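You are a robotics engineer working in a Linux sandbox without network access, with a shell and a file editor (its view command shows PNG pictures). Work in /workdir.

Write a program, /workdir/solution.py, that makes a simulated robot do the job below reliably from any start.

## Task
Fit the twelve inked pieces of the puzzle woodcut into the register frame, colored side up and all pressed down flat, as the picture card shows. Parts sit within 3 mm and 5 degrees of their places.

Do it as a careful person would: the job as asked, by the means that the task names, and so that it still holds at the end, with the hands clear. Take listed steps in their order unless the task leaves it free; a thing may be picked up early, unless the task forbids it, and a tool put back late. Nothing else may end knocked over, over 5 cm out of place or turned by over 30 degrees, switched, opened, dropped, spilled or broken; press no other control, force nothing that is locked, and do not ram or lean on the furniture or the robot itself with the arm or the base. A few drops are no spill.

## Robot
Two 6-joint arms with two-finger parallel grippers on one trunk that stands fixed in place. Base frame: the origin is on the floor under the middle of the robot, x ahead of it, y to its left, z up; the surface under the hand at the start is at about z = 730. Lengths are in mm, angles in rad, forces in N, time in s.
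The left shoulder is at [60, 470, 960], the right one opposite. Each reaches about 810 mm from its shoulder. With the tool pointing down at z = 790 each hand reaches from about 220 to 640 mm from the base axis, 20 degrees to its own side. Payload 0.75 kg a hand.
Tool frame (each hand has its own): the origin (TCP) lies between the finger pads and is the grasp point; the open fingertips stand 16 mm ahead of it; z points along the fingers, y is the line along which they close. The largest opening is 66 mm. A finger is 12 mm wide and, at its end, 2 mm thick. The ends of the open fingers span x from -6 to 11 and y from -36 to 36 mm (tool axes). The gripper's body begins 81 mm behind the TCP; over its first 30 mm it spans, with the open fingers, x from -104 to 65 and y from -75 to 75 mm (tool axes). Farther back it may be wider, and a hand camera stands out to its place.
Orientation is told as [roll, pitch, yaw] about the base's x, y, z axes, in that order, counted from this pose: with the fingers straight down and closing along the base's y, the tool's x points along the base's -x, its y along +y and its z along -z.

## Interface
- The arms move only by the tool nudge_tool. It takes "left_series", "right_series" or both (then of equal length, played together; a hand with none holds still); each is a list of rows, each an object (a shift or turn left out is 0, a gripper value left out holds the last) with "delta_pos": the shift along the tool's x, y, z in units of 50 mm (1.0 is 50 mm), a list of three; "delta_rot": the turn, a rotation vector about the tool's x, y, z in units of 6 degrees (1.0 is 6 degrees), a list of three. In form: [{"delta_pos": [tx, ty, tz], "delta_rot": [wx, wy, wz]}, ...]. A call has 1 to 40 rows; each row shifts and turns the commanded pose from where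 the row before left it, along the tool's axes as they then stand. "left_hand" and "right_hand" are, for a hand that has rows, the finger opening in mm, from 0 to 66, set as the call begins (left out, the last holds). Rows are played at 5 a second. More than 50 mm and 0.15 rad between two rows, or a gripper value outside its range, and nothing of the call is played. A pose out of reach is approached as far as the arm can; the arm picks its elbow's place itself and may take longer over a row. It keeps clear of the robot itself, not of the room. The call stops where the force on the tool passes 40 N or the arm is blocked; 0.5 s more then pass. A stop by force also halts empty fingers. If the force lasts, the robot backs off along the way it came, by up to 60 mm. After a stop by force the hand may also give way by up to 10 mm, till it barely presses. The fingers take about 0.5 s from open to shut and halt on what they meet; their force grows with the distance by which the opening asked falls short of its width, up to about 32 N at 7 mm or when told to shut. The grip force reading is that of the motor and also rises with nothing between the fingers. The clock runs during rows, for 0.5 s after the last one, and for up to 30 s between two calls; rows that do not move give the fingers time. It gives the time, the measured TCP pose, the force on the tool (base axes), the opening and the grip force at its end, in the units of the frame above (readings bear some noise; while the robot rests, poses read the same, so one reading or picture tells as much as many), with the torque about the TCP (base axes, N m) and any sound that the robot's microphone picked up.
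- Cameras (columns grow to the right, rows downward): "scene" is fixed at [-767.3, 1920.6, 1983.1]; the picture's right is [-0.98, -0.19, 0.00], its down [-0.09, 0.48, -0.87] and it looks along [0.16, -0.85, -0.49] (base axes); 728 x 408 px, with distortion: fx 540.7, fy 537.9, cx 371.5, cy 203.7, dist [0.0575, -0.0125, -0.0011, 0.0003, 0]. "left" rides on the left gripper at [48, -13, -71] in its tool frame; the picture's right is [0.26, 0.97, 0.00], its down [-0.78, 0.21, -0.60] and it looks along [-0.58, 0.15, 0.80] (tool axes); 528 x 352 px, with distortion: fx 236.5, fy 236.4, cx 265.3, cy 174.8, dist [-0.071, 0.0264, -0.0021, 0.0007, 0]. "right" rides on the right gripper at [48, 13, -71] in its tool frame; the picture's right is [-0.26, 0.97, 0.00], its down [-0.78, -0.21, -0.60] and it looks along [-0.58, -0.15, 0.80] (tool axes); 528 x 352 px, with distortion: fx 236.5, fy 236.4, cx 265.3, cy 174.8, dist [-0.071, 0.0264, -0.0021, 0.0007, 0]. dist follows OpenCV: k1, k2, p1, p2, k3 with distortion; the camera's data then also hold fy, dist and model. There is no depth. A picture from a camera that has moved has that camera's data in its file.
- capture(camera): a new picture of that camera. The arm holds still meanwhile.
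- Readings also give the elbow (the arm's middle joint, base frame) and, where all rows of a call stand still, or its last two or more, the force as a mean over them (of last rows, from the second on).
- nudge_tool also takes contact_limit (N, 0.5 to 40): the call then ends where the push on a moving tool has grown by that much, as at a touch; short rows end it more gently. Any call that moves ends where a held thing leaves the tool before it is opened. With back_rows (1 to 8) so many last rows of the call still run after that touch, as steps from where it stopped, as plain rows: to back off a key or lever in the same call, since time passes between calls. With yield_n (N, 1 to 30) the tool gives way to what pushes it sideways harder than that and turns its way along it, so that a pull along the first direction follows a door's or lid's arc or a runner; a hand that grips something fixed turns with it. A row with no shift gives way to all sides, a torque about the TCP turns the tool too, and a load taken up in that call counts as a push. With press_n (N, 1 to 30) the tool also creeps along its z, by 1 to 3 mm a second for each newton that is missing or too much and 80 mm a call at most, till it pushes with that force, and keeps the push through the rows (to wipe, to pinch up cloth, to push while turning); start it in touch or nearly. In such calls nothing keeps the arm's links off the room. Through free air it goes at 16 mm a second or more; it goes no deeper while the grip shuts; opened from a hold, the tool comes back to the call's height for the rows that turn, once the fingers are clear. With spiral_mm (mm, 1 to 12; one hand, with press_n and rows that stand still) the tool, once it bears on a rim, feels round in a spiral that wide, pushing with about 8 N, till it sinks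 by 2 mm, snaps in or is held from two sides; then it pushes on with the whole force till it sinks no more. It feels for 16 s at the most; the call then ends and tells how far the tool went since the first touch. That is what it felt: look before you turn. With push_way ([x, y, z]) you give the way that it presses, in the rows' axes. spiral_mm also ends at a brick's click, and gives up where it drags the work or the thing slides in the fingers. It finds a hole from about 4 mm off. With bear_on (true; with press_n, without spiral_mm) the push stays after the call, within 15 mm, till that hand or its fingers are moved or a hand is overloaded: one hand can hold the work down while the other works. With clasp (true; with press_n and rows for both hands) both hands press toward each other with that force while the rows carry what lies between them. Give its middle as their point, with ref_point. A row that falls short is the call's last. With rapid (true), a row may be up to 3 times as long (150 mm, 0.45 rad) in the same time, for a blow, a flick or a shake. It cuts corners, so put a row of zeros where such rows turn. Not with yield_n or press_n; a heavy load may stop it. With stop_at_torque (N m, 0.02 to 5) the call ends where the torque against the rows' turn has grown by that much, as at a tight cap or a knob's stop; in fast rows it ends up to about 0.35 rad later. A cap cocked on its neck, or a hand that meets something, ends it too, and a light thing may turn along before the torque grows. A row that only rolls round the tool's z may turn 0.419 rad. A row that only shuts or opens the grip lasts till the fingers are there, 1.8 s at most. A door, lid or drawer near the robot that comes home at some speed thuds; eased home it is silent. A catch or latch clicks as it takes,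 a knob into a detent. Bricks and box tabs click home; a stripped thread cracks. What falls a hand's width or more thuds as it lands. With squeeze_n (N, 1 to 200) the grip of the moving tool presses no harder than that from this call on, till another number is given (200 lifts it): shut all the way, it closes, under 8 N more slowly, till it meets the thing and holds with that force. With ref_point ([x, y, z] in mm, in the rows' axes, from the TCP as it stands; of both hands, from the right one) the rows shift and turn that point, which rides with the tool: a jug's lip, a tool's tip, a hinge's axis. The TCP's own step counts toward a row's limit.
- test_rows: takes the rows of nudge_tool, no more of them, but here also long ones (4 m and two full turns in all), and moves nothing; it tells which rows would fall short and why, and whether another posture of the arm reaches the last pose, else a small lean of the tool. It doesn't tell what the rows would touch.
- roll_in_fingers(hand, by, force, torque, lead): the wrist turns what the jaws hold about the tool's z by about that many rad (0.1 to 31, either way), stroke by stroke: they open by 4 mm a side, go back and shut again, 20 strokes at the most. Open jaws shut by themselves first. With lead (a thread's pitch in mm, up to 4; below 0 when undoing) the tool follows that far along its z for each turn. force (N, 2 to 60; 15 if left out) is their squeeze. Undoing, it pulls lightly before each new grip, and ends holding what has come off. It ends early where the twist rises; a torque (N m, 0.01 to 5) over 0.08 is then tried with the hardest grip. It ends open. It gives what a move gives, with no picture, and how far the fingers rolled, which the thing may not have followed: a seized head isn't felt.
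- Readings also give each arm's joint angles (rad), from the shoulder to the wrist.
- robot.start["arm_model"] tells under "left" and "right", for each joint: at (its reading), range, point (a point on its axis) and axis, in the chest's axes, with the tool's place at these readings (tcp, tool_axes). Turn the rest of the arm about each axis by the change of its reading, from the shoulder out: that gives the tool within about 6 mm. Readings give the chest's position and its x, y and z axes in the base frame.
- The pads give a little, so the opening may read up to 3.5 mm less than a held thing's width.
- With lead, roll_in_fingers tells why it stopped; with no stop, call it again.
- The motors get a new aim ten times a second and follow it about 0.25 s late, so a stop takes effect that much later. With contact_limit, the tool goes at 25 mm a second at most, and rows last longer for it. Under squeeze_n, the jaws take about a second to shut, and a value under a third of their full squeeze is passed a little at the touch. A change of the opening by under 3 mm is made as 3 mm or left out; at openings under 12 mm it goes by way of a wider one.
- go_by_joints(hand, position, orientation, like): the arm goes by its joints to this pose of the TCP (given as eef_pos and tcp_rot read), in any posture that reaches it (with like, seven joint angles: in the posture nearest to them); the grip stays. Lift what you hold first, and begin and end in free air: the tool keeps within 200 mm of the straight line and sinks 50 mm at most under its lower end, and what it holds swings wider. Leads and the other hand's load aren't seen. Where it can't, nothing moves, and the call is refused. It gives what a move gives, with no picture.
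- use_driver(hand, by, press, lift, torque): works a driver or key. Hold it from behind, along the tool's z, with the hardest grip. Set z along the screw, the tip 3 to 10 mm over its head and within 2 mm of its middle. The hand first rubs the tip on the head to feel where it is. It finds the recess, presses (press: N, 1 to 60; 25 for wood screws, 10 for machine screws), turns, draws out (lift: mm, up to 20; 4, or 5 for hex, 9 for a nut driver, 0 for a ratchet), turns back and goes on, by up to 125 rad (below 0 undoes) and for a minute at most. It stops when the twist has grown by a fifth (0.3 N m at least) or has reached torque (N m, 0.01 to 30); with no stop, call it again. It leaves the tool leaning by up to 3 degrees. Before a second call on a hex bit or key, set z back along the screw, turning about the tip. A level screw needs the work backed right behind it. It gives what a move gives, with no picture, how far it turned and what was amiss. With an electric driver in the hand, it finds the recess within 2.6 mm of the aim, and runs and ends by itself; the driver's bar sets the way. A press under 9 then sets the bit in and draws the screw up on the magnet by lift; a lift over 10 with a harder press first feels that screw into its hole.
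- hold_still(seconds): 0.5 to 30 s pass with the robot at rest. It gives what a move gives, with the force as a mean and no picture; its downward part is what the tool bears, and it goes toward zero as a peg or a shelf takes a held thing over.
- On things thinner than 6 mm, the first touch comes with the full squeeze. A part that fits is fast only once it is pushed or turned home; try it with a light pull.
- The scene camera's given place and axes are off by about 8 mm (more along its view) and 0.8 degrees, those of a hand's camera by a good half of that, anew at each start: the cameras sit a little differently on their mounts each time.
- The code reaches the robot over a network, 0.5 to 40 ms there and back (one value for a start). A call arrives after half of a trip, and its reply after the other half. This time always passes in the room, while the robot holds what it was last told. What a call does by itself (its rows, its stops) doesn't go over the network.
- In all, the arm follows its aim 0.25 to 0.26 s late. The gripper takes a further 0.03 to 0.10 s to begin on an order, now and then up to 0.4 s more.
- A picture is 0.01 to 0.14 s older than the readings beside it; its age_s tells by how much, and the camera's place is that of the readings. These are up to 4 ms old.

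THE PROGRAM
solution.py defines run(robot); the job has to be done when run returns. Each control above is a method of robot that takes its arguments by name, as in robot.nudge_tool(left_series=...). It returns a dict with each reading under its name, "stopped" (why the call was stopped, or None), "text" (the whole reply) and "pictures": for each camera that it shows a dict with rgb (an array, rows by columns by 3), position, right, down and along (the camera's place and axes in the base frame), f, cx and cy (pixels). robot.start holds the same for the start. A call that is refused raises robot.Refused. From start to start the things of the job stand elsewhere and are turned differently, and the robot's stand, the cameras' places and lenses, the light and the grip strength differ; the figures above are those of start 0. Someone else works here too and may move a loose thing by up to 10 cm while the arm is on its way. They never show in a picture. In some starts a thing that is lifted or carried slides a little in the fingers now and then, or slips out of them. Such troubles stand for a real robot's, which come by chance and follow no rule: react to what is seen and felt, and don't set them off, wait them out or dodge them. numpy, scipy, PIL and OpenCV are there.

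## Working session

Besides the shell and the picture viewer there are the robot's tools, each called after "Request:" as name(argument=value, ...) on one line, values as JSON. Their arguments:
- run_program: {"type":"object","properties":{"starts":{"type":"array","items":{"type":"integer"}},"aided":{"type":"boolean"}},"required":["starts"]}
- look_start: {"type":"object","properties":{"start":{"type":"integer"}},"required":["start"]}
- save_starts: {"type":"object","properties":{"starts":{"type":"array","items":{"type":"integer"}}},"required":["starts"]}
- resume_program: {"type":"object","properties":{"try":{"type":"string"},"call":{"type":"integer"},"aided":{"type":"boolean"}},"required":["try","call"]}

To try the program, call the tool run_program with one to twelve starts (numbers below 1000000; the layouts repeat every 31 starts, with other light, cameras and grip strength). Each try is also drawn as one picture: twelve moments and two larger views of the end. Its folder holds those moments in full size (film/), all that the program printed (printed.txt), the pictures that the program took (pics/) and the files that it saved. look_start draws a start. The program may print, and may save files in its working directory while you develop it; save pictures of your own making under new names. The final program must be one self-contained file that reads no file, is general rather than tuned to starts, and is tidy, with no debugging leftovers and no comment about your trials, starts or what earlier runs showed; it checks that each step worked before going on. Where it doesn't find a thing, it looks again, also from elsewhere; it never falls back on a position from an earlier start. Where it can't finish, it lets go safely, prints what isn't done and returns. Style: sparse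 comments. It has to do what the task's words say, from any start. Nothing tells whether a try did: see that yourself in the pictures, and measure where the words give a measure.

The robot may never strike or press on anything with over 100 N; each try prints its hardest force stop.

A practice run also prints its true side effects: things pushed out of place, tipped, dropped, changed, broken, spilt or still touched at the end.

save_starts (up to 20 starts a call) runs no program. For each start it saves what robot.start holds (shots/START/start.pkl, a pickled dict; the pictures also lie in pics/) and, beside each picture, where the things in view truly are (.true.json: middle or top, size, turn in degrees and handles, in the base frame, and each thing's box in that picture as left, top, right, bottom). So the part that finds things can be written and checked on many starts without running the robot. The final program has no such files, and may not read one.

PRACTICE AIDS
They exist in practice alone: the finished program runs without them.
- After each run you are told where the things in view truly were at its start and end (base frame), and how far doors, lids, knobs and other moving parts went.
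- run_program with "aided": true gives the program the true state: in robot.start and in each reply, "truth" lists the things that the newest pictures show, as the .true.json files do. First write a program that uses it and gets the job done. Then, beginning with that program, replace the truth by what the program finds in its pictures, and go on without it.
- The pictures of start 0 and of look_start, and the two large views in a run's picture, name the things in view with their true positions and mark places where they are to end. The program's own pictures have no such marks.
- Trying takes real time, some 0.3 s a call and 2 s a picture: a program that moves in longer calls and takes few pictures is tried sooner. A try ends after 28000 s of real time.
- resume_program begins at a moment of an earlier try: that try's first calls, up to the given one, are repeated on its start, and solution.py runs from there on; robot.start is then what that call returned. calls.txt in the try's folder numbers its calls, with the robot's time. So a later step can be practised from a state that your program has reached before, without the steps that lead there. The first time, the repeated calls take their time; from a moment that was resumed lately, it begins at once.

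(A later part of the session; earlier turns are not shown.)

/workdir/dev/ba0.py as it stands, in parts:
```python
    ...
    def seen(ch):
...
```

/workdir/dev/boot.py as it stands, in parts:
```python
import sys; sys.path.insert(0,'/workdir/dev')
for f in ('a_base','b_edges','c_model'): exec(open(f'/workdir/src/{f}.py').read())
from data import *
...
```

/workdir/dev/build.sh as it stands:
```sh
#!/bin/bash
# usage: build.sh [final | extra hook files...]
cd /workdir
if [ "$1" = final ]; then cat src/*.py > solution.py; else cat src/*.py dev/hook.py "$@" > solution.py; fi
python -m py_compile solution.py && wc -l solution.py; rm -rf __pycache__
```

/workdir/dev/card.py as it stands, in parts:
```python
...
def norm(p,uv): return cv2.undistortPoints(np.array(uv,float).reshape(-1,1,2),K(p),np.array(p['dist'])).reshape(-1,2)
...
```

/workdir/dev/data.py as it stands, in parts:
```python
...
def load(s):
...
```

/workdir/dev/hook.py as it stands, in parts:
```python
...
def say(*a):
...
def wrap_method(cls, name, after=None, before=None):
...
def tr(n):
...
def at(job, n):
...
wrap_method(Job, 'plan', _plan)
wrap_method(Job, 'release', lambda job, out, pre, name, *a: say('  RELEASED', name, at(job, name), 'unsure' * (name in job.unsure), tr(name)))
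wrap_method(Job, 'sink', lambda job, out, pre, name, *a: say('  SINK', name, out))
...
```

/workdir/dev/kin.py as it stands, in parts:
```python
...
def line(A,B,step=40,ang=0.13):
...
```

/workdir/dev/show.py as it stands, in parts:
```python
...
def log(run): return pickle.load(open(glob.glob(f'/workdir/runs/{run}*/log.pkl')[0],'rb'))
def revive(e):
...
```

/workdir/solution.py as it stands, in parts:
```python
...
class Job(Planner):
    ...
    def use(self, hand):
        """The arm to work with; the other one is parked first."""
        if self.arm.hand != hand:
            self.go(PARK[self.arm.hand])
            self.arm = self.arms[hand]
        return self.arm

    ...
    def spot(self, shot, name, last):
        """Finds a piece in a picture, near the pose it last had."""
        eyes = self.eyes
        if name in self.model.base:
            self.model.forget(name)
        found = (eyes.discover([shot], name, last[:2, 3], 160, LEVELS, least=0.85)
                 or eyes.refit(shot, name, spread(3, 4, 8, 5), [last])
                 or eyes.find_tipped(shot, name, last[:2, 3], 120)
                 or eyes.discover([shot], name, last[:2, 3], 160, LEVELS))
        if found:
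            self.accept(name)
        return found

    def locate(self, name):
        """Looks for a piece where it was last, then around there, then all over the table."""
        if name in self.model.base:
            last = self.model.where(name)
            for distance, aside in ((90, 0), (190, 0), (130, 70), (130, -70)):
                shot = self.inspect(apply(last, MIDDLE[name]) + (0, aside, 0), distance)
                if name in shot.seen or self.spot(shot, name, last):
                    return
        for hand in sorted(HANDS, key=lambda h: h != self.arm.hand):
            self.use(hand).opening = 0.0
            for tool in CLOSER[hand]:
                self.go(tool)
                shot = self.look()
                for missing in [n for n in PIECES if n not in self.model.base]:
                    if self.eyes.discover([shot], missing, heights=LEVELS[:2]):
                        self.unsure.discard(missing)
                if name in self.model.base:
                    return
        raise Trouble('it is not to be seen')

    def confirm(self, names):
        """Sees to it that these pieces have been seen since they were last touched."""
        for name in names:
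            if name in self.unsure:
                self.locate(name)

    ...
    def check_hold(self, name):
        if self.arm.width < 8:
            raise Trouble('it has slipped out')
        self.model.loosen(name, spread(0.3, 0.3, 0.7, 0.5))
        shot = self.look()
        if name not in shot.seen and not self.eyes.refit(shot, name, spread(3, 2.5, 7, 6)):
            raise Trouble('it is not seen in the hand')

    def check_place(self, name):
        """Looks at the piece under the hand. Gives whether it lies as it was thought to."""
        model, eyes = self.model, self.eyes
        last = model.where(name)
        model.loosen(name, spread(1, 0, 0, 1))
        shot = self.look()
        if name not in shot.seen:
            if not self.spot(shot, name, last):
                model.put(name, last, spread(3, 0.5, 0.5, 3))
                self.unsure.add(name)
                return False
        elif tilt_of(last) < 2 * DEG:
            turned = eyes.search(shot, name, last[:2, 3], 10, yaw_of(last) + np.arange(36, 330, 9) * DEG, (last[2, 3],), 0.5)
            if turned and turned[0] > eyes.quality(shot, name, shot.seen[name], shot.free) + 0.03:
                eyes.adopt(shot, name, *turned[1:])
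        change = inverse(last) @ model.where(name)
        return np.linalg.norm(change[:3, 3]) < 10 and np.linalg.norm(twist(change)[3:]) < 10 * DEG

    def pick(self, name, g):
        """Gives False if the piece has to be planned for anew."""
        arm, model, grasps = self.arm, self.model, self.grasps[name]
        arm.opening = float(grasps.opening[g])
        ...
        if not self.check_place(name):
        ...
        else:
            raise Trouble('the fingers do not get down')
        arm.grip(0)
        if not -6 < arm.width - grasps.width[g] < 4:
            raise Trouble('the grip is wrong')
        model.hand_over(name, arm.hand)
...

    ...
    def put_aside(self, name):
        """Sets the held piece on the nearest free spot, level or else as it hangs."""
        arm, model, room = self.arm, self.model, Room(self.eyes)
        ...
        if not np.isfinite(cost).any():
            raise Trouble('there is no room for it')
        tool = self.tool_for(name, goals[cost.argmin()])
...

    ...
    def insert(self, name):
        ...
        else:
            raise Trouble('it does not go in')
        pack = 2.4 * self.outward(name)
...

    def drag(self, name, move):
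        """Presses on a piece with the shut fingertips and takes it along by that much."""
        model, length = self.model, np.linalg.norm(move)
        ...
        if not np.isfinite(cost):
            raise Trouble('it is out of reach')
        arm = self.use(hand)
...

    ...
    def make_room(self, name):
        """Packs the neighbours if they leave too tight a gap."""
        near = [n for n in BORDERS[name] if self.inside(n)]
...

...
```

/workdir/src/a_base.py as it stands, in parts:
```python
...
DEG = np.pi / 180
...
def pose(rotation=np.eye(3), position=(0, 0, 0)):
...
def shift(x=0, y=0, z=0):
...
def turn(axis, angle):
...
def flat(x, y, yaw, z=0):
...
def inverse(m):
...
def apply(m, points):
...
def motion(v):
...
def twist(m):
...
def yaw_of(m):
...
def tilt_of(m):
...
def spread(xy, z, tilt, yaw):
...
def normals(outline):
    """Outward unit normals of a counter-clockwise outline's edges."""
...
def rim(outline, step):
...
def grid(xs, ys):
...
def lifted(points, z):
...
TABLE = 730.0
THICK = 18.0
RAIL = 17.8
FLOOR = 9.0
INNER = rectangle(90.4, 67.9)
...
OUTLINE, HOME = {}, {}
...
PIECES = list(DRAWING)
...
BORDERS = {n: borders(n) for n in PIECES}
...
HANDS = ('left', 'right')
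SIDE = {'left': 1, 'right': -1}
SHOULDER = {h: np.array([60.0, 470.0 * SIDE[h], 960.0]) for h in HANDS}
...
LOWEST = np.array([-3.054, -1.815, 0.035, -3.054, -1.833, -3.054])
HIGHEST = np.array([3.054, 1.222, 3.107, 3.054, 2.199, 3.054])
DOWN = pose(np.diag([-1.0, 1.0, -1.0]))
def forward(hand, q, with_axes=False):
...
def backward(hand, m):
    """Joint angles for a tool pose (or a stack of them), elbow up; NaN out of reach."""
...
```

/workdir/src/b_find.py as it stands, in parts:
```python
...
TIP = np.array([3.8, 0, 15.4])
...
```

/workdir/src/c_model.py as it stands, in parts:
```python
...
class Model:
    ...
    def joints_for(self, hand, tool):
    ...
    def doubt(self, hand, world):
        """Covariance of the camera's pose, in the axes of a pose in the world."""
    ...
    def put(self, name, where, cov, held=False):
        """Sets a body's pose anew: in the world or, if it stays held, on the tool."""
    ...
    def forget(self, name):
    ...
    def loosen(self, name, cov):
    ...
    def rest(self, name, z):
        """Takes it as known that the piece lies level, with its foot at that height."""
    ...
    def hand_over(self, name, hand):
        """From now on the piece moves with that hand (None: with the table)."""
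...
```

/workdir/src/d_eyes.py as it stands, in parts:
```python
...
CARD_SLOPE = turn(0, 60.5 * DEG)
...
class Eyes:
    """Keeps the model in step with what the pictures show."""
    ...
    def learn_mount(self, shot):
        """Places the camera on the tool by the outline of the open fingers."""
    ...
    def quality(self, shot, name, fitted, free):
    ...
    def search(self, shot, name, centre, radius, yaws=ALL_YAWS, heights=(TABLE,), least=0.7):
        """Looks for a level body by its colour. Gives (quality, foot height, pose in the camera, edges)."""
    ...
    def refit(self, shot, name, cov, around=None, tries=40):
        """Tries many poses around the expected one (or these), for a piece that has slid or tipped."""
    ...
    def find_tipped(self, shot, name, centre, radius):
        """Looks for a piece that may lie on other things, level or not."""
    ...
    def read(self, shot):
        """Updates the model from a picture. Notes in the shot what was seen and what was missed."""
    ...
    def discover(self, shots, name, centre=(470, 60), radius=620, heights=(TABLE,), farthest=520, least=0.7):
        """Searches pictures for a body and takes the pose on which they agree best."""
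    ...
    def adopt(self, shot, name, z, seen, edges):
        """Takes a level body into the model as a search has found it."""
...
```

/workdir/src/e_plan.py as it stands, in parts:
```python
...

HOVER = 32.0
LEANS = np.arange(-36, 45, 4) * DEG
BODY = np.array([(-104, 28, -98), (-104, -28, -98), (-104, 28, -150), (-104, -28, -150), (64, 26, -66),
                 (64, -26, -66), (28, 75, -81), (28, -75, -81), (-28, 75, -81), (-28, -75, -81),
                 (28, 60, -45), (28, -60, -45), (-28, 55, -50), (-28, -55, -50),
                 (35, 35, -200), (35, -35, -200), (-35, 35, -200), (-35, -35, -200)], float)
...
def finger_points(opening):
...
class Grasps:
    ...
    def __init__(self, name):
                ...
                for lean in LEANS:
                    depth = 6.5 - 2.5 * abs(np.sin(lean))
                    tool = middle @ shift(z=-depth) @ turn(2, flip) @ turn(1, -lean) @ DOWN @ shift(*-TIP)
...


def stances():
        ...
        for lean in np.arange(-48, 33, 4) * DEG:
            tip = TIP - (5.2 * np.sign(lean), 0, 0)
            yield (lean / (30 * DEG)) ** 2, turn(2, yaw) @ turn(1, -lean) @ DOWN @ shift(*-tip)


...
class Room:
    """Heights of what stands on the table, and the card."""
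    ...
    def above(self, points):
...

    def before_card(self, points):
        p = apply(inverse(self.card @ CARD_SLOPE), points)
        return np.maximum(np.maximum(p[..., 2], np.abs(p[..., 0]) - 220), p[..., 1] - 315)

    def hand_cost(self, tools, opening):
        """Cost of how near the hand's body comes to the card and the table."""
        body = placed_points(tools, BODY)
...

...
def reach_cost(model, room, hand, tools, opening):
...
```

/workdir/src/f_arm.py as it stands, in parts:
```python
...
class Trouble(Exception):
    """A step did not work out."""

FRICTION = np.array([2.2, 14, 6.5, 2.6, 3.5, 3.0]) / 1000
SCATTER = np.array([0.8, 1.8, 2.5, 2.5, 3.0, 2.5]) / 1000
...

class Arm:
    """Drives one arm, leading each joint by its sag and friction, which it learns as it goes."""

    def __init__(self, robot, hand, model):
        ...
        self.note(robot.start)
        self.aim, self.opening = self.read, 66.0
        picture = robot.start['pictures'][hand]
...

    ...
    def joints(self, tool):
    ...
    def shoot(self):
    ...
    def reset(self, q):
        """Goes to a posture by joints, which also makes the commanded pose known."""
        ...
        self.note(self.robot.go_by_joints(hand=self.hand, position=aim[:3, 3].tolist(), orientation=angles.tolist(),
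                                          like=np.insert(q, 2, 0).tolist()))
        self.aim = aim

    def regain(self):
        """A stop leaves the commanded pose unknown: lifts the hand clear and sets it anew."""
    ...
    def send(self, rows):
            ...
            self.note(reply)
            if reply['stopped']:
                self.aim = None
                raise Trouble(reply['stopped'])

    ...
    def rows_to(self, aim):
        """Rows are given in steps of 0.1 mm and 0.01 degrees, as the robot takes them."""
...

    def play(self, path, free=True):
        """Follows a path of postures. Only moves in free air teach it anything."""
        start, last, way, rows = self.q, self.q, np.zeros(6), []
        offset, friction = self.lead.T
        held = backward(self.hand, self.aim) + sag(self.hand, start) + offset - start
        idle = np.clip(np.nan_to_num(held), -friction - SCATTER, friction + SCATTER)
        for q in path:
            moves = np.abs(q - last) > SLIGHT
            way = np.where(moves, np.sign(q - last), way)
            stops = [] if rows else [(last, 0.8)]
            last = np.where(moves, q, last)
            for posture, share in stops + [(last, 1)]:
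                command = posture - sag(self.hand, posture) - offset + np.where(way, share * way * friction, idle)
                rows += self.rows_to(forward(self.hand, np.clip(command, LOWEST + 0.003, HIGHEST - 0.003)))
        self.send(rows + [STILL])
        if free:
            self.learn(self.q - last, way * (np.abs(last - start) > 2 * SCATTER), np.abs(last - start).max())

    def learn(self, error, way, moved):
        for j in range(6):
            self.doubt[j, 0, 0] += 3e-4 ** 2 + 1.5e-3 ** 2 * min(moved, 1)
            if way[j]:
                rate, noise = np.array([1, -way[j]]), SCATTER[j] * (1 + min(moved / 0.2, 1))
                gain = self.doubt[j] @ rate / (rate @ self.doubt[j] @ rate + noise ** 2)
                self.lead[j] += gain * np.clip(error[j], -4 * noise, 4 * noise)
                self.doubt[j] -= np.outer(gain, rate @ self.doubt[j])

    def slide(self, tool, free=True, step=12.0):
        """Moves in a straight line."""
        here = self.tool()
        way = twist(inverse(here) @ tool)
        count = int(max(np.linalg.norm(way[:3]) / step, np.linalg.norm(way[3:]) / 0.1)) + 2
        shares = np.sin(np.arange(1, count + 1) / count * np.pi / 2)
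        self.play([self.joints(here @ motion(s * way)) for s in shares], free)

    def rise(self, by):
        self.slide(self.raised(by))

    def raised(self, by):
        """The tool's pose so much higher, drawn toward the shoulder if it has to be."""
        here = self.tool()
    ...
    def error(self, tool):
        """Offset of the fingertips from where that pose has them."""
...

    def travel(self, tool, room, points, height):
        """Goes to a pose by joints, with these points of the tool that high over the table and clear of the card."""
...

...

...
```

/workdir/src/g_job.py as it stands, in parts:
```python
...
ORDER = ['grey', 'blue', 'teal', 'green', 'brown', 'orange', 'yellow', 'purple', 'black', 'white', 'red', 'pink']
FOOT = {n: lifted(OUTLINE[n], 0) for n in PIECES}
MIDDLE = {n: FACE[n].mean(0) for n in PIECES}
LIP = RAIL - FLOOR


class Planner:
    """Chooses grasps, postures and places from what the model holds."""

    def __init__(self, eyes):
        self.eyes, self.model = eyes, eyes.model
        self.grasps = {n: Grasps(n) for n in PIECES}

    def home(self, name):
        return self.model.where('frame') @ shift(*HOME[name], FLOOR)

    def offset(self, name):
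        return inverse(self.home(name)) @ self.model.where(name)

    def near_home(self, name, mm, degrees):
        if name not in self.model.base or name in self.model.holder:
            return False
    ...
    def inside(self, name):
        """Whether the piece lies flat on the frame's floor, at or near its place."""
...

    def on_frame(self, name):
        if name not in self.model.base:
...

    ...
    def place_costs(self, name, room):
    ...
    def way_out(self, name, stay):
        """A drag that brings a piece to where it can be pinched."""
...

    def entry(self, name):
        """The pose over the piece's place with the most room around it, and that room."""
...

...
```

```bash
cd /workdir; cp -r src /tmp/src_v2; python - <<'E'
import re
def sub(path, old, new, n=1):
    s=open(path).read(); assert s.count(old)>=1, (path, old); open(path,'w').write(s.replace(old,new) if n==0 else s.replace(old,new,n))
def between(path, a, b, new):
    s=open(path).read(); i=s.index(a); j=s.index(b,i) if b else len(s); open(path,'w').write(s[:i]+new+s[j:])
P='src/e_plan.py'
sub(P,"tip = TIP - (5.2 * np.sign(lean), 0, 0)","tip = TIP + (5.2 * np.sign(lean), 0, 0)")
sub(P,"depth = 6.5 - 2.5 * abs(np.sin(lean))","depth = 6.0 - 2.5 * abs(np.sin(lean))")
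sub(P,"HOVER = 32.0\n","HOVER = 32.0\nTRUNK = 168.0\n")
sub(P,'''    def before_card(self, points):
        p = apply(inverse(self.card @ CARD_SLOPE), points)
        return np.maximum(np.maximum(p[..., 2], np.abs(p[..., 0]) - 220), p[..., 1] - 315)
''','''    def leeway(self, points):
        """How far points keep from the card and from the robot's trunk."""
        p = apply(inverse(self.card @ CARD_SLOPE), points)
        card = np.maximum(np.maximum(p[..., 2], np.abs(p[..., 0]) - 220), p[..., 1] - 315)
        return np.minimum(card, np.where(points[..., 2] > TABLE + 50, points[..., 0] - TRUNK, np.inf))
''')
sub(P,'"""Cost of how near the hand\'s body comes to the card and the table."""','"""Cost of how near the hand comes to the card, the trunk and the table."""')
for f in ('e_plan','f_arm','g_job'): sub(f'src/{f}.py','before_card','leeway',0)

P='src/f_arm.py'
between(P,'FRICTION =','class Arm','''FRICTION = np.array([2.2, 16.3, 6.2, 2.4, 3.0, 2.6]) / 1000
SCATTER = np.array([1.0, 2.0, 3.0, 2.0, 3.0, 2.5]) / 1000
SLIGHT = 2e-4
FOLD = np.array([0, -0.55, 1, 0, -0.3, 0])
STILL = {'delta_pos': [0, 0, 0]}
DOWNWARD = np.array([0, 0, -1.0])


def sag(hand, q):
    tool, screws = forward(hand, q, True)
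    rise = (screws[:3].T + np.cross(screws[3:].T, apply(tool, np.array([0, 0, -110]))))[:, 2] / 1000
    elbow = 0.06 * np.cos(q[1]) + 0.3 * np.sin(q[1])
    return (np.array([0, 3.1 + 31.5 * elbow, 2, 0, 0, 0]) - np.array([0, 21.8, 24, 60, 46, 0]) * rise) / 1000


def loading(hand, q):
    """The shoulder's friction grows with its load."""
    return np.array([1, max(0.1 + 38.3 * sag(hand, q)[1], 0.4), 1, 1, 1, 1])


''')
sub(P,"self.aim, self.opening = self.read, 66.0","self.aim, self.lost, self.opening = self.read, False, 66.0")
sub(P,'''like=np.insert(q, 2, 0).tolist()))
        self.aim = aim''','''like=np.insert(q, 2, 0).tolist()))
        self.aim, self.lost = aim, False''')
sub(P,'''            if reply['stopped']:
                self.aim = None
                raise''','''            self.lost |= bool(reply['stopped']) or 'out of reach' in reply['text']
            if reply['stopped']:
                raise''')
between(P,'    def play(','    def rise(','''    def play(self, path, free=True):
        """Follows a path of postures. Only moves in free air teach it anything."""
        hand, start, last, way, rows = self.hand, self.q, self.q, np.zeros(6), []
        offset, friction = self.lead.T
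        urge = np.tanh(np.ptp(np.r_[[start], path], axis=0) / SCATTER)
        for q in path:
            moves = np.abs(q - last) > SLIGHT
            way = np.where(moves, np.sign(q - last), way)
            stops = [] if rows else [(last, 0.8)]
            last = np.where(moves, q, last)
            for posture, share in stops + [(last, 1)]:
                command = posture - sag(hand, posture) - offset + share * way * urge * friction * loading(hand, posture)
                rows += self.rows_to(forward(hand, np.clip(command, LOWEST + 0.003, HIGHEST - 0.003)))
        self.send(rows + [STILL])
        if free and not self.lost:
            way *= (np.abs(last - start) > 3 * SCATTER) * loading(hand, last)
            self.learn(self.q - last, way, np.abs(last - start).max())

    def learn(self, error, way, moved):
        for j in range(6):
            self.doubt[j, 0, 0] += 2e-4 ** 2 + 1e-3 ** 2 * min(moved, 1)
            if way[j]:
                rate, noise = np.array([1, -way[j]]), 1.5 * SCATTER[j] * (1 + min(moved / 0.4, 1))
                gain = self.doubt[j] @ rate / (rate @ self.doubt[j] @ rate + noise ** 2)
                self.lead[j] += gain * np.clip(error[j], -3 * noise, 3 * noise)
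                self.doubt[j] -= np.outer(gain, rate @ self.doubt[j])

    def relax(self):
        self.play([self.q], False)

    def slide(self, tool, free=True, step=12.0):
        """Moves in a straight line."""
        here = self.tool()
        way = twist(inverse(here) @ tool)
        count = int(max(np.linalg.norm(way[:3]) / step, np.linalg.norm(way[3:]) / 0.1)) + 2
        shares = np.sin(np.arange(1, count + 1) / count * np.pi / 2)
        self.play([self.joints(here @ motion(s * way)) for s in shares], free)
        if self.lost:
            raise Trouble('out of reach')

    def push(self, tool, way, slack, most=4.0, step=12.0):
        """Slides to a pose, and leans farther along `way` while the hand stays short. Gives whether it got there."""
        more = 0
        for _ in range(3):
            self.slide(shift(*more * way) @ tool, False, step)
            short = -self.error(tool) @ way
            if short < slack or more == most:
                break
            more = min(more + short, most)
        return short < slack

''')
between(P,'    def travel(',None,'''    def travel(self, tool, room, points, height, opening):
        """Goes to a pose by joints, with these points of the tool that high over the table and clear of the card."""
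        hand, model = self.hand, self.model

        def lowest(m):
            return apply(m, points)[:, 2].min() - TABLE

        if self.lost:
            self.regain()
        if lowest(self.tool()) < height - 8:
            self.rise(height - lowest(self.tool()))
        start, goal = self.q, self.joints(tool)
        first, last = lowest(self.tool()), lowest(tool)
        span = np.linalg.norm(tool[:3, 3] - self.tool()[:3, 3])
        count = int(max(span / 26, np.abs(goal - start).max() / 0.1)) + 3
        for fold in (0, 0.15, -0.15, 0.3, -0.3, 0.5, -0.5, 0.75, 1.0):
            path, gaps = [], []
            for share in (1 - np.cos(np.arange(1, count + 1) / count * np.pi)) / 2:
                bow = np.sin(share * np.pi)
                q = start + share * (goal - start) + fold * bow * FOLD
                level = max(first + share * (last - first), min(first, last) + min(span / 8, 10) * bow)
                for _ in range(4):
                    m = model.tool(hand, q)
                    lack = max(level - lowest(m), (TABLE + 45 - apply(m, BODY)[:, 2].min()) - 30 * (1 - bow))
                    q[1] -= lack / np.linalg.norm((m[:3, 3] - SHOULDER[hand])[:2])
                path.append(q)
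                gaps.append(room.leeway(apply(model.tool(hand, q), np.r_[points, BODY])).min())
            if min(gaps) > min(20, gaps[0] - 5, gaps[-1] - 5) and min(q[2] for q in path) > 0.35:
                break
        else:
            raise Trouble('there is no clear way')
        self.opening = float(opening)
        self.play(path[:-1] + [goal])
        if self.lost:
            self.reset(goal)
''')

P='src/g_job.py'
sub(P,"LIP = RAIL - FLOOR\n",'''LIP = RAIL - FLOOR
MOVES = grid(*[np.arange(-6, 6.1, 0.25)] * 2).reshape(-1, 2)
WAYS = np.c_[np.cos(np.arange(24) * 15 * DEG), np.sin(np.arange(24) * 15 * DEG)]
DIP, SLOPE = 4.0, 11.0


def dipped(name, way, slope, depth, move):
    """Offset of a piece whose foot falls by `slope` along `way`, to that depth below the other pieces' tops."""
    along = OUTLINE[name] @ way
    edge, angle = along.max() * way, min(np.arctan(slope / np.ptp(along)), 13 * DEG)
    return shift(*(edge + move), THICK - depth) @ motion([0, 0, 0, -angle * way[1], angle * way[0], 0]) @ shift(*-edge)


def off_rail(name, move, margin):
    """The nearest offset that keeps the piece so far from the frame's rails."""
    foot = HOME[name] + OUTLINE[name]
    return np.clip(move, INNER[0] + margin - foot.min(0), INNER[2] - margin - foot.max(0))
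''')
sub(P,'''    def on_frame(self''','''    def rail_gap(self, name):
        return (INNER[2] - np.abs(apply(self.offset(name), FOOT[name])[:, :2] + HOME[name])).min()

    def on_frame(self''')
between(P,'    def entry(',None,'''    def gap_map(self, name):
        """A function that gives how far points around the piece's place are from the pieces in the frame."""
        cell, half = 0.1, np.abs(OUTLINE[name]).max(0) + 10
        free = np.ones(np.int32(2 * half[::-1] / cell), np.uint8)
        for other in PIECES:
            if other != name and self.inside(other):
                foot = apply(inverse(self.home(name)) @ self.model.where(other), FOOT[other])
                cv2.fillPoly(free, [np.int32((foot[:, :2] + half) / cell * 16)], 0, shift=4)
        gaps = cell * (cv2.distanceTransform(free, cv2.DIST_L2, 5) - cv2.distanceTransform(1 - free, cv2.DIST_L2, 5))

        def gap(points):
            cells = np.int32((points + half) / cell + 0.5)
            return np.minimum(gaps[cells[..., 1], cells[..., 0]], 2.6)

        return gap

    def room_for(self, name):
        return self.gap_map(name)(rim(OUTLINE[name], 1.2) + MOVES[:, None]).min(1).max()

    def entry(self, name, hand, tried):
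        """How the held piece dips into its gap: (way, slope, move), level or, if that is tight, with a corner first."""
        gap, room, points = self.gap_map(name), Room(self.eyes), rim(OUTLINE[name], 1.2)
        facing, far_off = normals(points), 0.12 * np.linalg.norm(MOVES, axis=1)
        grip = inverse(self.model.where(name)) @ self.model.tool(hand)
        on_rail = np.abs(off_rail(name, MOVES, 2.6) - MOVES).max(1)
        score = 1.5 * gap(points + MOVES[:, None]).min(1) + 1 - far_off - 0.4 * on_rail
        options = [(score.max() - sum(not slope for _, slope, _ in tried), WAYS[0], 0, MOVES[score.argmax()])]
        for way in WAYS:
            offset = dipped(name, way, SLOPE, DIP, 0)
            foot = apply(offset, lifted(points, 0))
            low = foot[:, 2] < THICK + 0.5
            corner = foot[low, :2] + (THICK - foot[low, 2:]) * offset[:2, 2]
            score = 0.8 * gap(corner + MOVES[:, None]).min(1) - far_off - 0.1 * on_rail
            # Walls on both sides of the corner centre the piece as it is pushed into them.
            sides = facing[low & (gap(points + 2 * way) < 2) & (facing @ way > 0.2)] @ (-way[1], way[0])
            wedge = min(sides.max(initial=0), -sides.min(initial=0), 0.5)
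            behind = min(gap(points[facing @ way < -0.1] + 1.5 * way).min(), 1.5)
            reach = reach_cost(self.model, room, hand, self.home(name) @ offset @ grip, 66.0)
            again = sum(slope > 0 and way @ old > 0.6 for old, slope, _ in tried)
            options.append((score.max() + 2.4 * wedge + 0.5 * behind - 0.3 * reach - again, way, SLOPE, MOVES[score.argmax()]))
        return max(options, key=lambda option: option[0])[1:]
''')
E
cat > src/h_job.py <<'E'


# ---------------------------------------------------------------- the job

CARRY, CRUISE = 40.0, 55.0
PRESS = 5.0
TRIES = 12
LEVELS = TABLE + np.array([0, FLOOR, THICK, FLOOR + THICK])


def view(hand, x, y, lean, z=1040):
    rotation = turn(2, -0.26 * SIDE[hand]) @ turn(1, -lean * DEG) @ DOWN
    return shift(x, y, z) @ rotation @ shift(-48, 13 * SIDE[hand], 71)


SWEEP = [(270, -14), (300, 2), (340, 16), (390, 28)]
SURVEY = {h: [view(h, x, a, lean) for x, lean in SWEEP] + [view(h, x, b, lean) for x, lean in SWEEP[::-1]]
          for h, a, b in (('left', 170, 430), ('right', -360, -100))}
CLOSER = {h: [view(h, x, y, lean, 950) for i, y in enumerate(ys)
              for x, lean in [(250, -16), (310, -10), (380, -4), (440, 6)][::(-1) ** i]]
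          for h, ys in (('left', (60, 280, 500)), ('right', (-460, -280, -100)))}
PARK = {h: shift(300, 430 * SIDE[h], 960) @ DOWN for h in HANDS}


class Job(Planner):
    def __init__(self, robot):
        super().__init__(Eyes())
        self.robot = robot
        self.arms = {h: Arm(robot, h, self.model) for h in HANDS}
        self.arm = self.arms['right']
        self.unsure, self.tight, self.tries, self.nudges = set(), set(), Counter(), Counter()
        self.shunned = {n: np.zeros((2, len(self.grasps[n].cost))) for n in PIECES}

    # -- getting about

    def use(self, hand):
        """The arm to work with; the other one is parked first."""
        if self.arm.hand != hand:
            self.go(PARK[self.arm.hand])
            self.arm = self.arms[hand]
        return self.arm

    def go(self, tool, opening=0.0):
        arm, room = self.arm, Room(self.eyes)
        for name in self.model.holder:
            return arm.travel(tool, room, apply(inverse(arm.tool()) @ self.model.where(name), FOOT[name]), CARRY, 0)
        arm.travel(tool, room, finger_points(max(arm.width, opening)), CRUISE, opening)

    # -- looking

    def look(self):
        shot = self.arm.shoot()
        self.eyes.read(shot)
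        for name in list(shot.seen):
            if name in self.unsure or (name != 'frame' and self.inside(name) and self.rail_gap(name) < -1.5):
                self.accept(shot, name)
        return shot

    def accept(self, shot, name):
        """Takes a sighting as good. A piece that seems to lie level does so, unless it would then cut into a rail."""
        model, where = self.model, self.model.where(name)
        self.unsure.discard(name)
        level = LEVELS[np.abs(LEVELS - where[2, 3]).argmin()]
        if name not in model.holder and abs(where[2, 3] - level) < 2.5 and tilt_of(where) < 3.5 * DEG:
            model.rest(name, level)
        if self.inside(name) and self.rail_gap(name) < -1.5:
            if not self.eyes.refit(shot, name, spread(2, 3, 14, 2)) or self.inside(name):
                self.disturb([name], spread(1, 0, 0, 1))

    def disturb(self, names, cov):
        for name in names:
            self.model.loosen(name, cov)
            self.unsure.add(name)

    def survey(self):
        for hand in ('right', 'left'):
            self.arms[hand].reset(backward(hand, SURVEY[hand][0]))
        shots = []
        for hand, arm in self.arms.items():
            mounts = 0
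            for i, tool in enumerate(SURVEY[hand]):
                goal = backward(hand, tool)
                arm.opening = 0.0 if i else 66.0
                arm.play(np.linspace(arm.q, goal, 3 + int(np.abs(goal - arm.q).max() / 0.1))[1:])
                if i in (0, 7) or (i in (1, 6) and not mounts):
                    if arm.width < 60:
                        arm.grip(66)
                    mounts += self.eyes.learn_mount(arm.shoot())
                if arm.width > 3:
                    arm.grip(0)
                shots.append(arm.shoot())
        self.eyes.survey(shots)

    def inspect(self, point, distance):
        """Looks at a point from so far beyond the fingertips, if an arm can."""
        cost, hand, stance = self.stance([point], self.arm.hand, shift(0.27 * distance - 21, 0, -distance))
        if np.isfinite(cost):
            self.use(hand)
            self.go(shift(*point) @ stance)
            return self.look()

    def spot(self, shot, name, last):
        """Finds a piece in a picture, near the pose it last had."""
        eyes = self.eyes
        if name in self.model.base:
            self.model.forget(name)
        found = (eyes.discover([shot], name, last[:2, 3], 160, LEVELS, least=0.85)
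                 or eyes.refit(shot, name, spread(3, 4, 10, 5), [last])
                 or eyes.find_tipped(shot, name, last[:2, 3], 120)
                 or eyes.discover([shot], name, last[:2, 3], 160, LEVELS))
        if found:
            self.accept(shot, name)
        return found

    def locate(self, name):
        """Looks for a piece where it was last and around there, then on the frame, then all over the table."""
        if name in self.model.base:
            last = self.model.where(name)
            views = [(last, 90, 0), (last, 190, 0), (last, 130, 70), (last, 130, -70)]
            for where, distance, aside in views + [(self.model.where('frame'), 150, y) for y in (40, -40)]:
                shot = self.inspect(apply(where, MIDDLE[name]) + (0, aside, 0), distance)
                if shot and (name in shot.seen or self.spot(shot, name, where)) and name not in self.unsure:
                    return
        for hand in sorted(HANDS, key=lambda h: h != self.arm.hand):
            for tool in CLOSER[hand]:
                if name in self.model.base:
                    return self.unsure.discard(name)
                self.use(hand)
                self.go(tool)
                shot = self.look()
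                for missing in [n for n in PIECES if n not in self.model.base]:
                    self.eyes.discover([shot], missing, heights=LEVELS)
        if name not in self.model.base:
            self.tries[name] += TRIES // 3
            raise Trouble('it is not to be seen')

    def confirm(self, names):
        """Sees to it that these pieces have been seen since they were last touched."""
        for name in names:
            if name in self.unsure and name in self.model.base:
                self.locate(name)

    # -- handling

    def tool_for(self, name, where):
        return where @ inverse(self.model.where(name)) @ self.arm.tool()

    def at_home(self, name, offset):
        return self.tool_for(name, self.home(name) @ offset)

    def check_hold(self, name):
        if self.arm.width < 8:
            raise Trouble('it has slipped out')
        self.model.loosen(name, spread(0.3, 0.3, 0.7, 0.5))
        shot = self.look()
        if name not in shot.seen and not self.eyes.refit(shot, name, spread(3, 2.5, 7, 6)):
            raise Trouble('it is not seen in the hand')

    def check_place(self, name):
        """Looks at the piece under the hand. Gives whether it lies as it was thought to."""
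        model, eyes = self.model, self.eyes
        last = model.where(name)
        model.loosen(name, spread(1, 0, 0, 1))
        shot = self.look()
        if name not in shot.seen:
            if not self.spot(shot, name, last):
                model.put(name, last, spread(3, 0.5, 0.5, 3))
                self.unsure.add(name)
                return False
        elif tilt_of(last) < 2 * DEG:
            turned = eyes.search(shot, name, last[:2, 3], 10, yaw_of(last) + np.arange(36, 330, 9) * DEG, (last[2, 3],), 0.5)
            if turned and turned[0] > eyes.quality(shot, name, shot.seen[name], shot.free) + 0.03:
                eyes.adopt(shot, name, *turned[1:])
        change = inverse(last) @ model.where(name)
        return np.linalg.norm(change[:3, 3]) < 10 and np.linalg.norm(twist(change)[3:]) < 10 * DEG

    def pick(self, name, g):
        """Gives False if the piece has to be planned for anew."""
        arm, model, grasps = self.arm, self.model, self.grasps[name]
        self.go(shift(z=HOVER + 12) @ model.where(name) @ grasps.tool[g], grasps.opening[g])
        if not self.check_place(name):
            return False
        tool = model.where(name) @ grasps.tool[g]
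        self.disturb([name], spread(0.3, 0, 0, 0.3))
        for leeway in (2.2, 2.8, 3.4):
            arm.slide(shift(z=14) @ tool)
            down = arm.push(tool, DOWNWARD, 1.5, 3)
            if down and np.all(np.abs(arm.error(tool) @ tool[:3, :3]) < (leeway, leeway + 1, leeway)):
                break
        else:
            raise Trouble('the fingers do not get down')
        arm.grip(0)
        if not -6 < arm.width - grasps.width[g] < 4:
            raise Trouble('the grip is wrong')
        model.hand_over(name, arm.hand)
        model.loosen(name, spread(1.2, 0.5, 1.5, 3))
        arm.rise(max(TABLE + CARRY - model.where(name)[2, 3], 20))
        self.check_hold(name)
        return True

    def release(self, name, z):
        arm, model = self.arm, self.model
        arm.relax()
        model.hand_over(name, None)
        where = model.where(name)
        model.base[name] = flat(*where[:2, 3], yaw_of(where), z)
        self.disturb([name], spread(1, 1.5, 2.5, 1.5))
        arm.grip(min(arm.width + 10, 66))
        arm.rise(HOVER + 6)
        self.look()

    def set_down(self, name, where):
        self.go(self.tool_for(name, shift(z=CARRY) @ where))
        self.check_hold(name)
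        self.arm.slide(self.tool_for(name, shift(z=10) @ where))
        self.arm.slide(self.tool_for(name, where), False)
        self.release(name, TABLE)

    def put_aside(self, name):
        """Sets the held piece on the nearest free spot, level or else as it hangs."""
        arm, model, room = self.arm, self.model, Room(self.eyes)
        where, stages = model.where(name), self.stages(name, room)
        hanging = turn(2, -yaw_of(where)) @ pose(where[:3, :3])
        hanging = shift(z=-apply(hanging, FOOT[name])[:, 2].min()) @ hanging
        goals = np.r_[stages, stages @ hanging]
        cost = 3 * reach_cost(model, room, arm.hand, goals @ inverse(where) @ arm.tool(), arm.width)
        cost += np.linalg.norm(goals[:, :3] - where[:3], axis=1) @ (0.5, 0.5, -4, 0.01)
        if not np.isfinite(cost).any():
            raise Trouble('there is no room for it')
        tool = self.tool_for(name, goals[cost.argmin()])
        self.go(shift(z=CARRY) @ tool)
        arm.slide(shift(z=10) @ tool)
        arm.slide(tool, False)
        self.release(name, TABLE)

    def neighbours(self, name):
        return [n for n in BORDERS[name] if self.inside(n)]

    def foot_height(self, name):
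        return apply(self.offset(name), FOOT[name])[:, 2].max()

    def enter(self, name, way, slope, move):
        """Dips the held piece between its neighbours; tilted, it is pushed into its corner and then laid over."""
        arm, start = self.arm, dipped(name, way, slope, DIP, move)
        arm.slide(self.at_home(name, shift(z=12) @ start))
        self.check_hold(name)
        down = arm.push(self.at_home(name, start), DOWNWARD, 1.5, 2.5)
        if down and slope:
            corner = self.at_home(name, dipped(name, way, slope, DIP + 1.5, 1.3 * way))
            arm.push(corner, self.home(name)[:3, :2] @ way, 2.2, 3)
            aside = np.array([-way[1], way[0]])
            for rub in (2 * way, -1.5 * way, 0.5 * way + 2 * aside, 0.5 * way - 2 * aside):
                tool = self.at_home(name, dipped(name, way, 3.5, DIP + 3.5, rub))
                arm.slide(tool, False)
                if arm.error(tool)[2] < 1.3:
                    break
        self.disturb(self.neighbours(name), spread(0.6, 0, 0, 0.6))
        self.check_hold(name)
        if self.foot_height(name) < THICK - 1.5:
            return True
        if down and slope:
            arm.slide(self.at_home(name, dipped(name, way, slope / 2, DIP + 1, 0)), False)
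        arm.rise(CARRY - FLOOR - self.offset(name)[2, 3])
        return False

    def seat(self, name):
        """Lowers the piece past the rails as far as the fingers allow, and packs it outward."""
        arm, outward, tool = self.arm, self.outward(name), self.at_home(name, np.eye(4))
        fingers = apply(tool, np.concatenate([finger_points(arm.width + w) for w in (0, 6, 11)]))
        lowest = max(2.0, 0.6 - Room(self.eyes, margin=4).above(fingers).min())
        hangs = lowest > LIP - 4
        for margin in (1.8, 2.8, 3.8, 4.8):
            place = off_rail(name, 1.4 * outward if hangs else self.offset(name)[:2, 3], margin)
            if self.rail_gap(name) < 0.8:
                arm.slide(self.at_home(name, shift(*place, max(lowest, LIP + 2))), False)
            arm.push(self.at_home(name, shift(*place, max(lowest, LIP - 4))), DOWNWARD, 1.8, 2)
            self.check_hold(name)
            if self.foot_height(name) < LIP - 1.5 or (hangs and self.rail_gap(name) > 0.3):
                break
        else:
            raise Trouble('it does not get past the rail')
        if not hangs:
            way = self.home(name)[:3, :2] @ outward / max(np.linalg.norm(outward), 0.1)
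            arm.push(self.at_home(name, shift(*2.6 * outward, lowest)), way, 2.6 * np.linalg.norm(outward) + 0.3)
        self.disturb(self.neighbours(name), spread(0.6, 0, 0, 0.6))

    def insert(self, name):
        self.go(self.at_home(name, shift(z=CARRY - FLOOR)))
        tried = []
        while len(tried) < 7:
            self.check_hold(name)
            tried.append(self.entry(name, self.arm.hand, tried))
            if self.enter(name, *tried[-1]):
                self.seat(name)
                return self.release(name, TABLE + FLOOR)
        self.tight.add(name)
        raise Trouble('it does not go in')

    def drag(self, name, move):
        """Presses on a piece with the shut fingertips and takes it along by that much."""
        model, length = self.model, np.linalg.norm(move)
        way = move / max(length, 1e-6)
        spots = MIDDLE[name] - np.outer(np.arange(8), way @ model.where(name)[:3, :3] * (1, 1, 0))
        spot = spots[max(np.sum(distance(OUTLINE[name], spots) < -7) - 1, 0)]
        point = apply(model.where(name), spot)
        cost, hand, stance = self.stance([point, point + move], self.arm.hand)
        if not np.isfinite(cost):
            raise Trouble('it is out of reach')
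        arm = self.use(hand)
        self.go(shift(*point) @ shift(z=HOVER) @ stance)
        self.look()
        tool = shift(*apply(model.where(name), spot)) @ stance
        sink = min(max(self.offset(name)[2, 3], 0), 8) if self.near_home(name, 15, 25) else 0
        self.disturb(self.neighbours(name), spread(0.4, 0, 0, 0.4))
        self.disturb([name], spread(1 + length / 8, 0.3 + sink, 0.3 + 2 * sink, 1 + length / 6))
        arm.slide(shift(z=8) @ tool)
        arm.slide(shift(z=-PRESS) @ tool, False)
        if length:
            touch = shift(*arm.error(tool) * (1, 1, 0)) @ tool
            arm.push(shift(*move) @ shift(z=1 - PRESS - sink) @ touch, way, 1.0, 7, 6)
            model.base[name] = shift(*np.clip(arm.error(touch) @ way, 0, length) * way) @ model.base[name]
        arm.relax()
        arm.rise(HOVER)

    def drag_home(self, name, beyond):
        move = apply(self.home(name), lifted(beyond, THICK)) - apply(self.model.where(name), np.array([0, 0, THICK]))
        self.drag(name, move * (1, 1, 0))

    def make_room(self, name):
        """Packs the neighbours if they leave too tight a gap."""
        self.confirm(self.neighbours(name))
        near = self.neighbours(name)
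        while near and self.room_for(name) < (0.8 if name in self.tight else -1.0):
            other = min(near, key=lambda n: self.offset(n)[:2, 3] @ self.outward(n) / (np.abs(self.outward(n)).sum() + 0.1))
            self.drag_home(other, 1.2 * self.outward(other))
            self.confirm([other] + near)
            near = [n for n in near if n != other and self.inside(n)]
        self.tight.discard(name)

    def handle(self, name):
        if name in self.unsure or name not in self.model.base:
            self.locate(name)
        if self.inside(name):
            return
        if self.near_home(name, 12, 15) and self.nudges[name] < 2:
            self.nudges[name] += 1
            return self.drag_home(name, np.zeros(2))
        if not self.on_frame(name):
            self.make_room(name)
        if self.next_piece() != name:
            return
        plan = self.plan(name, self.shunned[name])
        if plan is None:
            self.nudges[name] = 0
            return self.drag(name, self.way_out(name, self.arm.hand))
        hand, g, stage = plan
        self.use(hand)
        try:
            if self.pick(name, g):
                self.nudges[name] = 0
                self.insert(name) if stage is None else self.set_down(name, stage)
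        except Trouble:
            kind = g - g % len(LEANS)
            self.shunned[name][HANDS.index(hand), kind:kind + len(LEANS)] += 2
            raise

    def recover(self):
        """Leaves the hand empty, wherever a step broke off."""
        arm, model = self.arm, self.model
        for name in list(model.holder):
            if arm.width < 8:
                where = model.where(name)
                model.put(name, flat(*where[:2, 3], yaw_of(where), TABLE), spread(15, 0.1, 0.1, 15))
                self.unsure.add(name)
        if not model.holder and arm.width > 3 and arm.opening == 0:
            arm.grip(min(arm.width + 12, 66))
        if arm.lost:
            arm.regain()
        for name in list(model.holder):
            self.put_aside(name)

    def attempt(self, step, *arguments):
        try:
            return step(*arguments)
        except (Trouble, self.robot.Refused):
            pass
        for _ in range(3):
            try:
                return self.recover()
            except (Trouble, self.robot.Refused):
                pass

    def next_piece(self):
        """Pieces that are lost or lie about on the frame come first."""
        left = [n for n in ORDER if not self.inside(n) and self.tries[n] < TRIES]
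        return min(left, key=lambda n: (not self.on_frame(n), n in self.model.base), default=None)

    def press(self, name):
        if self.near_home(name, 2.2, 90):
            self.drag(name, np.zeros(3))
        else:
            self.drag_home(name, np.zeros(2))

    def work(self):
        self.survey()
        pressed = set()
        for _ in range(5):
            while name := self.next_piece():
                pressed.discard(name)
                self.attempt(self.handle, name)
                self.tries[name] += 1
            todo = [n for n in ORDER if self.inside(n) and not (n in pressed and self.near_home(n, 2.4, 4))]
            if not todo:
                break
            for name in todo:
                self.attempt(self.press, name)
                pressed.add(name)
            self.attempt(self.confirm, ORDER)
        self.go(PARK[self.arm.hand])


def run(robot):
    Job(robot).work()
E
python - <<'E'
P='/workdir/dev/hook.py'
s=open(P).read()
import re
s=re.sub(r"wrap_method\(Job, 'entry'.*\n","wrap_method(Job, 'enter', lambda job, out, pre, name, way, slope, move: say('  IN' if out else '  OUT', name, 'way', round(np.arctan2(way[1], way[0]) / DEG) if slope else 'flat', move, 'room', pre, at(job, name), 'foot', round(job.foot_height(name), 1)), lambda job, name, *a: round(float(job.room_for(name)), 1))\n",s)
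s=re.sub(r"wrap_method\(Job, 'sink'.*\n","",s)
s=s.replace("say('  RELEASED', name, at(job, name), 'unsure' * (name in job.unsure), tr(name))","say('  RELEASED', name, at(job, name), 'unsure' * (name in job.unsure), tr(name), *[f'TIPPED {n} {t[\"tilt\"]}' for n, t in DEV['truth'].items() if n in PIECES and t.get('tilt', 0) > 2])")
open(P,'w').write(s)
E
dev/build.sh; cd dev; cat > t_entry.py <<'E'
from show import *
e=[e for e in log('015_start3') if e['kind']=='pic'][30]
ey,sh=revive(e);pl=Planner(ey);m=ey.model
for i,n in enumerate(ORDER):
    m.put(n,pl.home(n),spread(1,1,1,1));out=[]
    G=pl.grasps[n];c=pl.place_costs(n,Room(ey,n))+G.cost;h,g=np.unravel_index(c.argmin(),c.shape);h=HANDS[h]
    m.q[h]=m.joints_for(h,pl.home(n)@G.tool[g]);tried=[];t=time.time()
    for k in range(4): tried.append(pl.entry(n,h,tried))
    print(n,h,round(float(pl.room_for(n)),1),[(round(np.arctan2(w[1],w[0])/DEG) if s else 'flat',mv.tolist()) for w,s,mv in tried],round((time.time()-t)/4,2))
E
python t_entry.py
```

```text
1955 solution.py
grey left 2.6 [('flat', [1.75, 1.75]), ('flat', [1.75, 1.75]), (0, [0.0, 0.0]), (75, [0.0, 0.0])] 0.15
blue left 2.6 [('flat', [1.5, 2.0]), ('flat', [1.5, 2.0]), (-120, [2.0, 1.75]), (135, [2.0, 1.75])] 0.14
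teal right 2.6 [(-120, [2.0, 1.5]), ('flat', [1.25, 2.75]), (180, [2.5, 0.75]), (0, [0.0, 0.0])] 0.15
green left 2.6 [('flat', [2.0, 2.25]), (-30, [1.75, 2.5]), ('flat', [2.0, 2.25]), (-150, [1.75, 2.0])] 0.17
brown right 2.6 [('flat', [0.0, 4.5]), (15, [-1.75, 1.75]), ('flat', [0.0, 4.5]), (-120, [1.0, 4.0])] 0.15
orange right 2.6 [('flat', [-1.75, -1.75]), ('flat', [-1.75, -1.75]), (0, [0.0, 0.0]), (-120, [0.0, 0.0])] 0.2
yellow right 0.7 [(-60, [-2.5, 2.5]), (90, [0.0, -4.0]), (-120, [-2.0, 2.5]), (-60, [-2.5, 2.5])] 0.14
purple left 2.6 [('flat', [-2.5, -1.75]), ('flat', [-2.5, -1.75]), (150, [0.0, 0.0]), (-150, [0.0, 0.0])] 0.17
black left 2.6 [(-75, [0.75, 2.25]), ('flat', [-2.0, 2.75]), (150, [0.0, 0.0]), (-150, [1.5, 2.0])] 0.17
white right 0.7 [(-60, [-2.25, 2.5]), (-120, [-1.75, 2.5]), (75, [-1.75, -5.75]), ('flat', [0.0, 0.0])] 0.18
red left 0.7 [(-45, [0.0, 2.5]), (-150, [2.75, 2.25]), (105, [1.75, -5.0]), (-45, [0.0, 2.5])] 0.15
pink left 0.7 [(135, [2.75, -5.5]), (-45, [-0.5, 0.5]), ('flat', [0.0, 0.0]), (135, [2.75, -5.5])] 0.14
```

```bash
cd /workdir; cat > dev/ed.py <<'E'
def sub(path, old, new, n=1):
    path='/workdir/'+path; s=open(path).read(); assert s.count(old)>=1, (path, old); open(path,'w').write(s.replace(old,new) if n==0 else s.replace(old,new,n))
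def between(path, a, b, new):
    path='/workdir/'+path; s=open(path).read(); i=s.index(a); j=s.index(b,i) if b else len(s); open(path,'w').write(s[:i]+new+s[j:])
A,BE,BF,C,D,E,F,G,H=['src/'+n+'.py' for n in 'a_base b_edges b_find c_model d_eyes e_plan f_arm g_job h_job'.split()];K='dev/hook.py'
E
cd dev; python - <<'E'
from ed import *
sub(G,"score = 1.5 * gap(points + MOVES[:, None]).min(1) + 1 - far_off - 0.4 * on_rail","score = 2 * gap(points + MOVES[:, None]).min(1) + 0.4 - far_off - 0.25 * on_rail")
sub(G,"low = foot[:, 2] < THICK + 0.5","low = foot[:, 2] < THICK - 0.7")
sub(G,"(gap(points + 2 * way) < 2)","(gap(points + 3.5 * facing) < 0.3)")
E
python t_entry.py; ./build.sh
```

```text
grey left 2.6 [('flat', [1.75, 1.75]), ('flat', [1.75, 1.75]), ('flat', [1.75, 1.75]), (0, [0.0, 0.0])] 0.11
blue left 2.6 [('flat', [1.5, 2.0]), ('flat', [1.5, 2.0]), ('flat', [1.5, 2.0]), (-45, [0.0, 0.0])] 0.11
teal right 2.6 [('flat', [1.5, 1.75]), ('flat', [1.5, 1.75]), (0, [0.0, 0.0]), (60, [0.0, 0.0])] 0.12
green left 2.6 [('flat', [1.75, 2.25]), ('flat', [1.75, 2.25]), ('flat', [1.75, 2.25]), (105, [0.0, 0.0])] 0.14
brown right 2.6 [('flat', [0.0, 4.5]), ('flat', [0.0, 4.5]), (-120, [1.5, 3.0]), ('flat', [0.0, 4.5])] 0.13
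orange right 2.6 [('flat', [-1.75, -1.75]), ('flat', [-1.75, -1.75]), ('flat', [-1.75, -1.75]), (0, [0.0, 0.0])] 0.15
yellow right 0.7 [(90, [0.0, -4.0]), (-15, [-5.75, 2.0]), (-90, [-1.75, 2.75]), (90, [0.0, -4.0])] 0.12
purple left 2.6 [('flat', [-2.5, -1.75]), ('flat', [-2.5, -1.75]), ('flat', [-2.5, -1.75]), (150, [0.0, 0.0])] 0.12
black left 2.6 [('flat', [-2.0, 2.75]), ('flat', [-2.0, 2.75]), (135, [0.0, 0.0]), ('flat', [-2.0, 2.75])] 0.11
white right 0.7 [(-60, [-2.25, 2.5]), (75, [-1.75, -5.75]), (-165, [4.25, 2.0]), (-60, [-2.25, 2.5])] 0.12
red left 0.7 [(-150, [2.75, 2.25]), (105, [1.75, -5.0]), (-90, [2.25, 2.75]), (-150, [2.75, 2.25])] 0.1
pink left 0.7 [(150, [2.75, -3.0]), (-45, [-2.5, 4.75]), (-150, [2.5, 2.25]), (150, [2.75, -3.0])] 0.11
1955 solution.py
```

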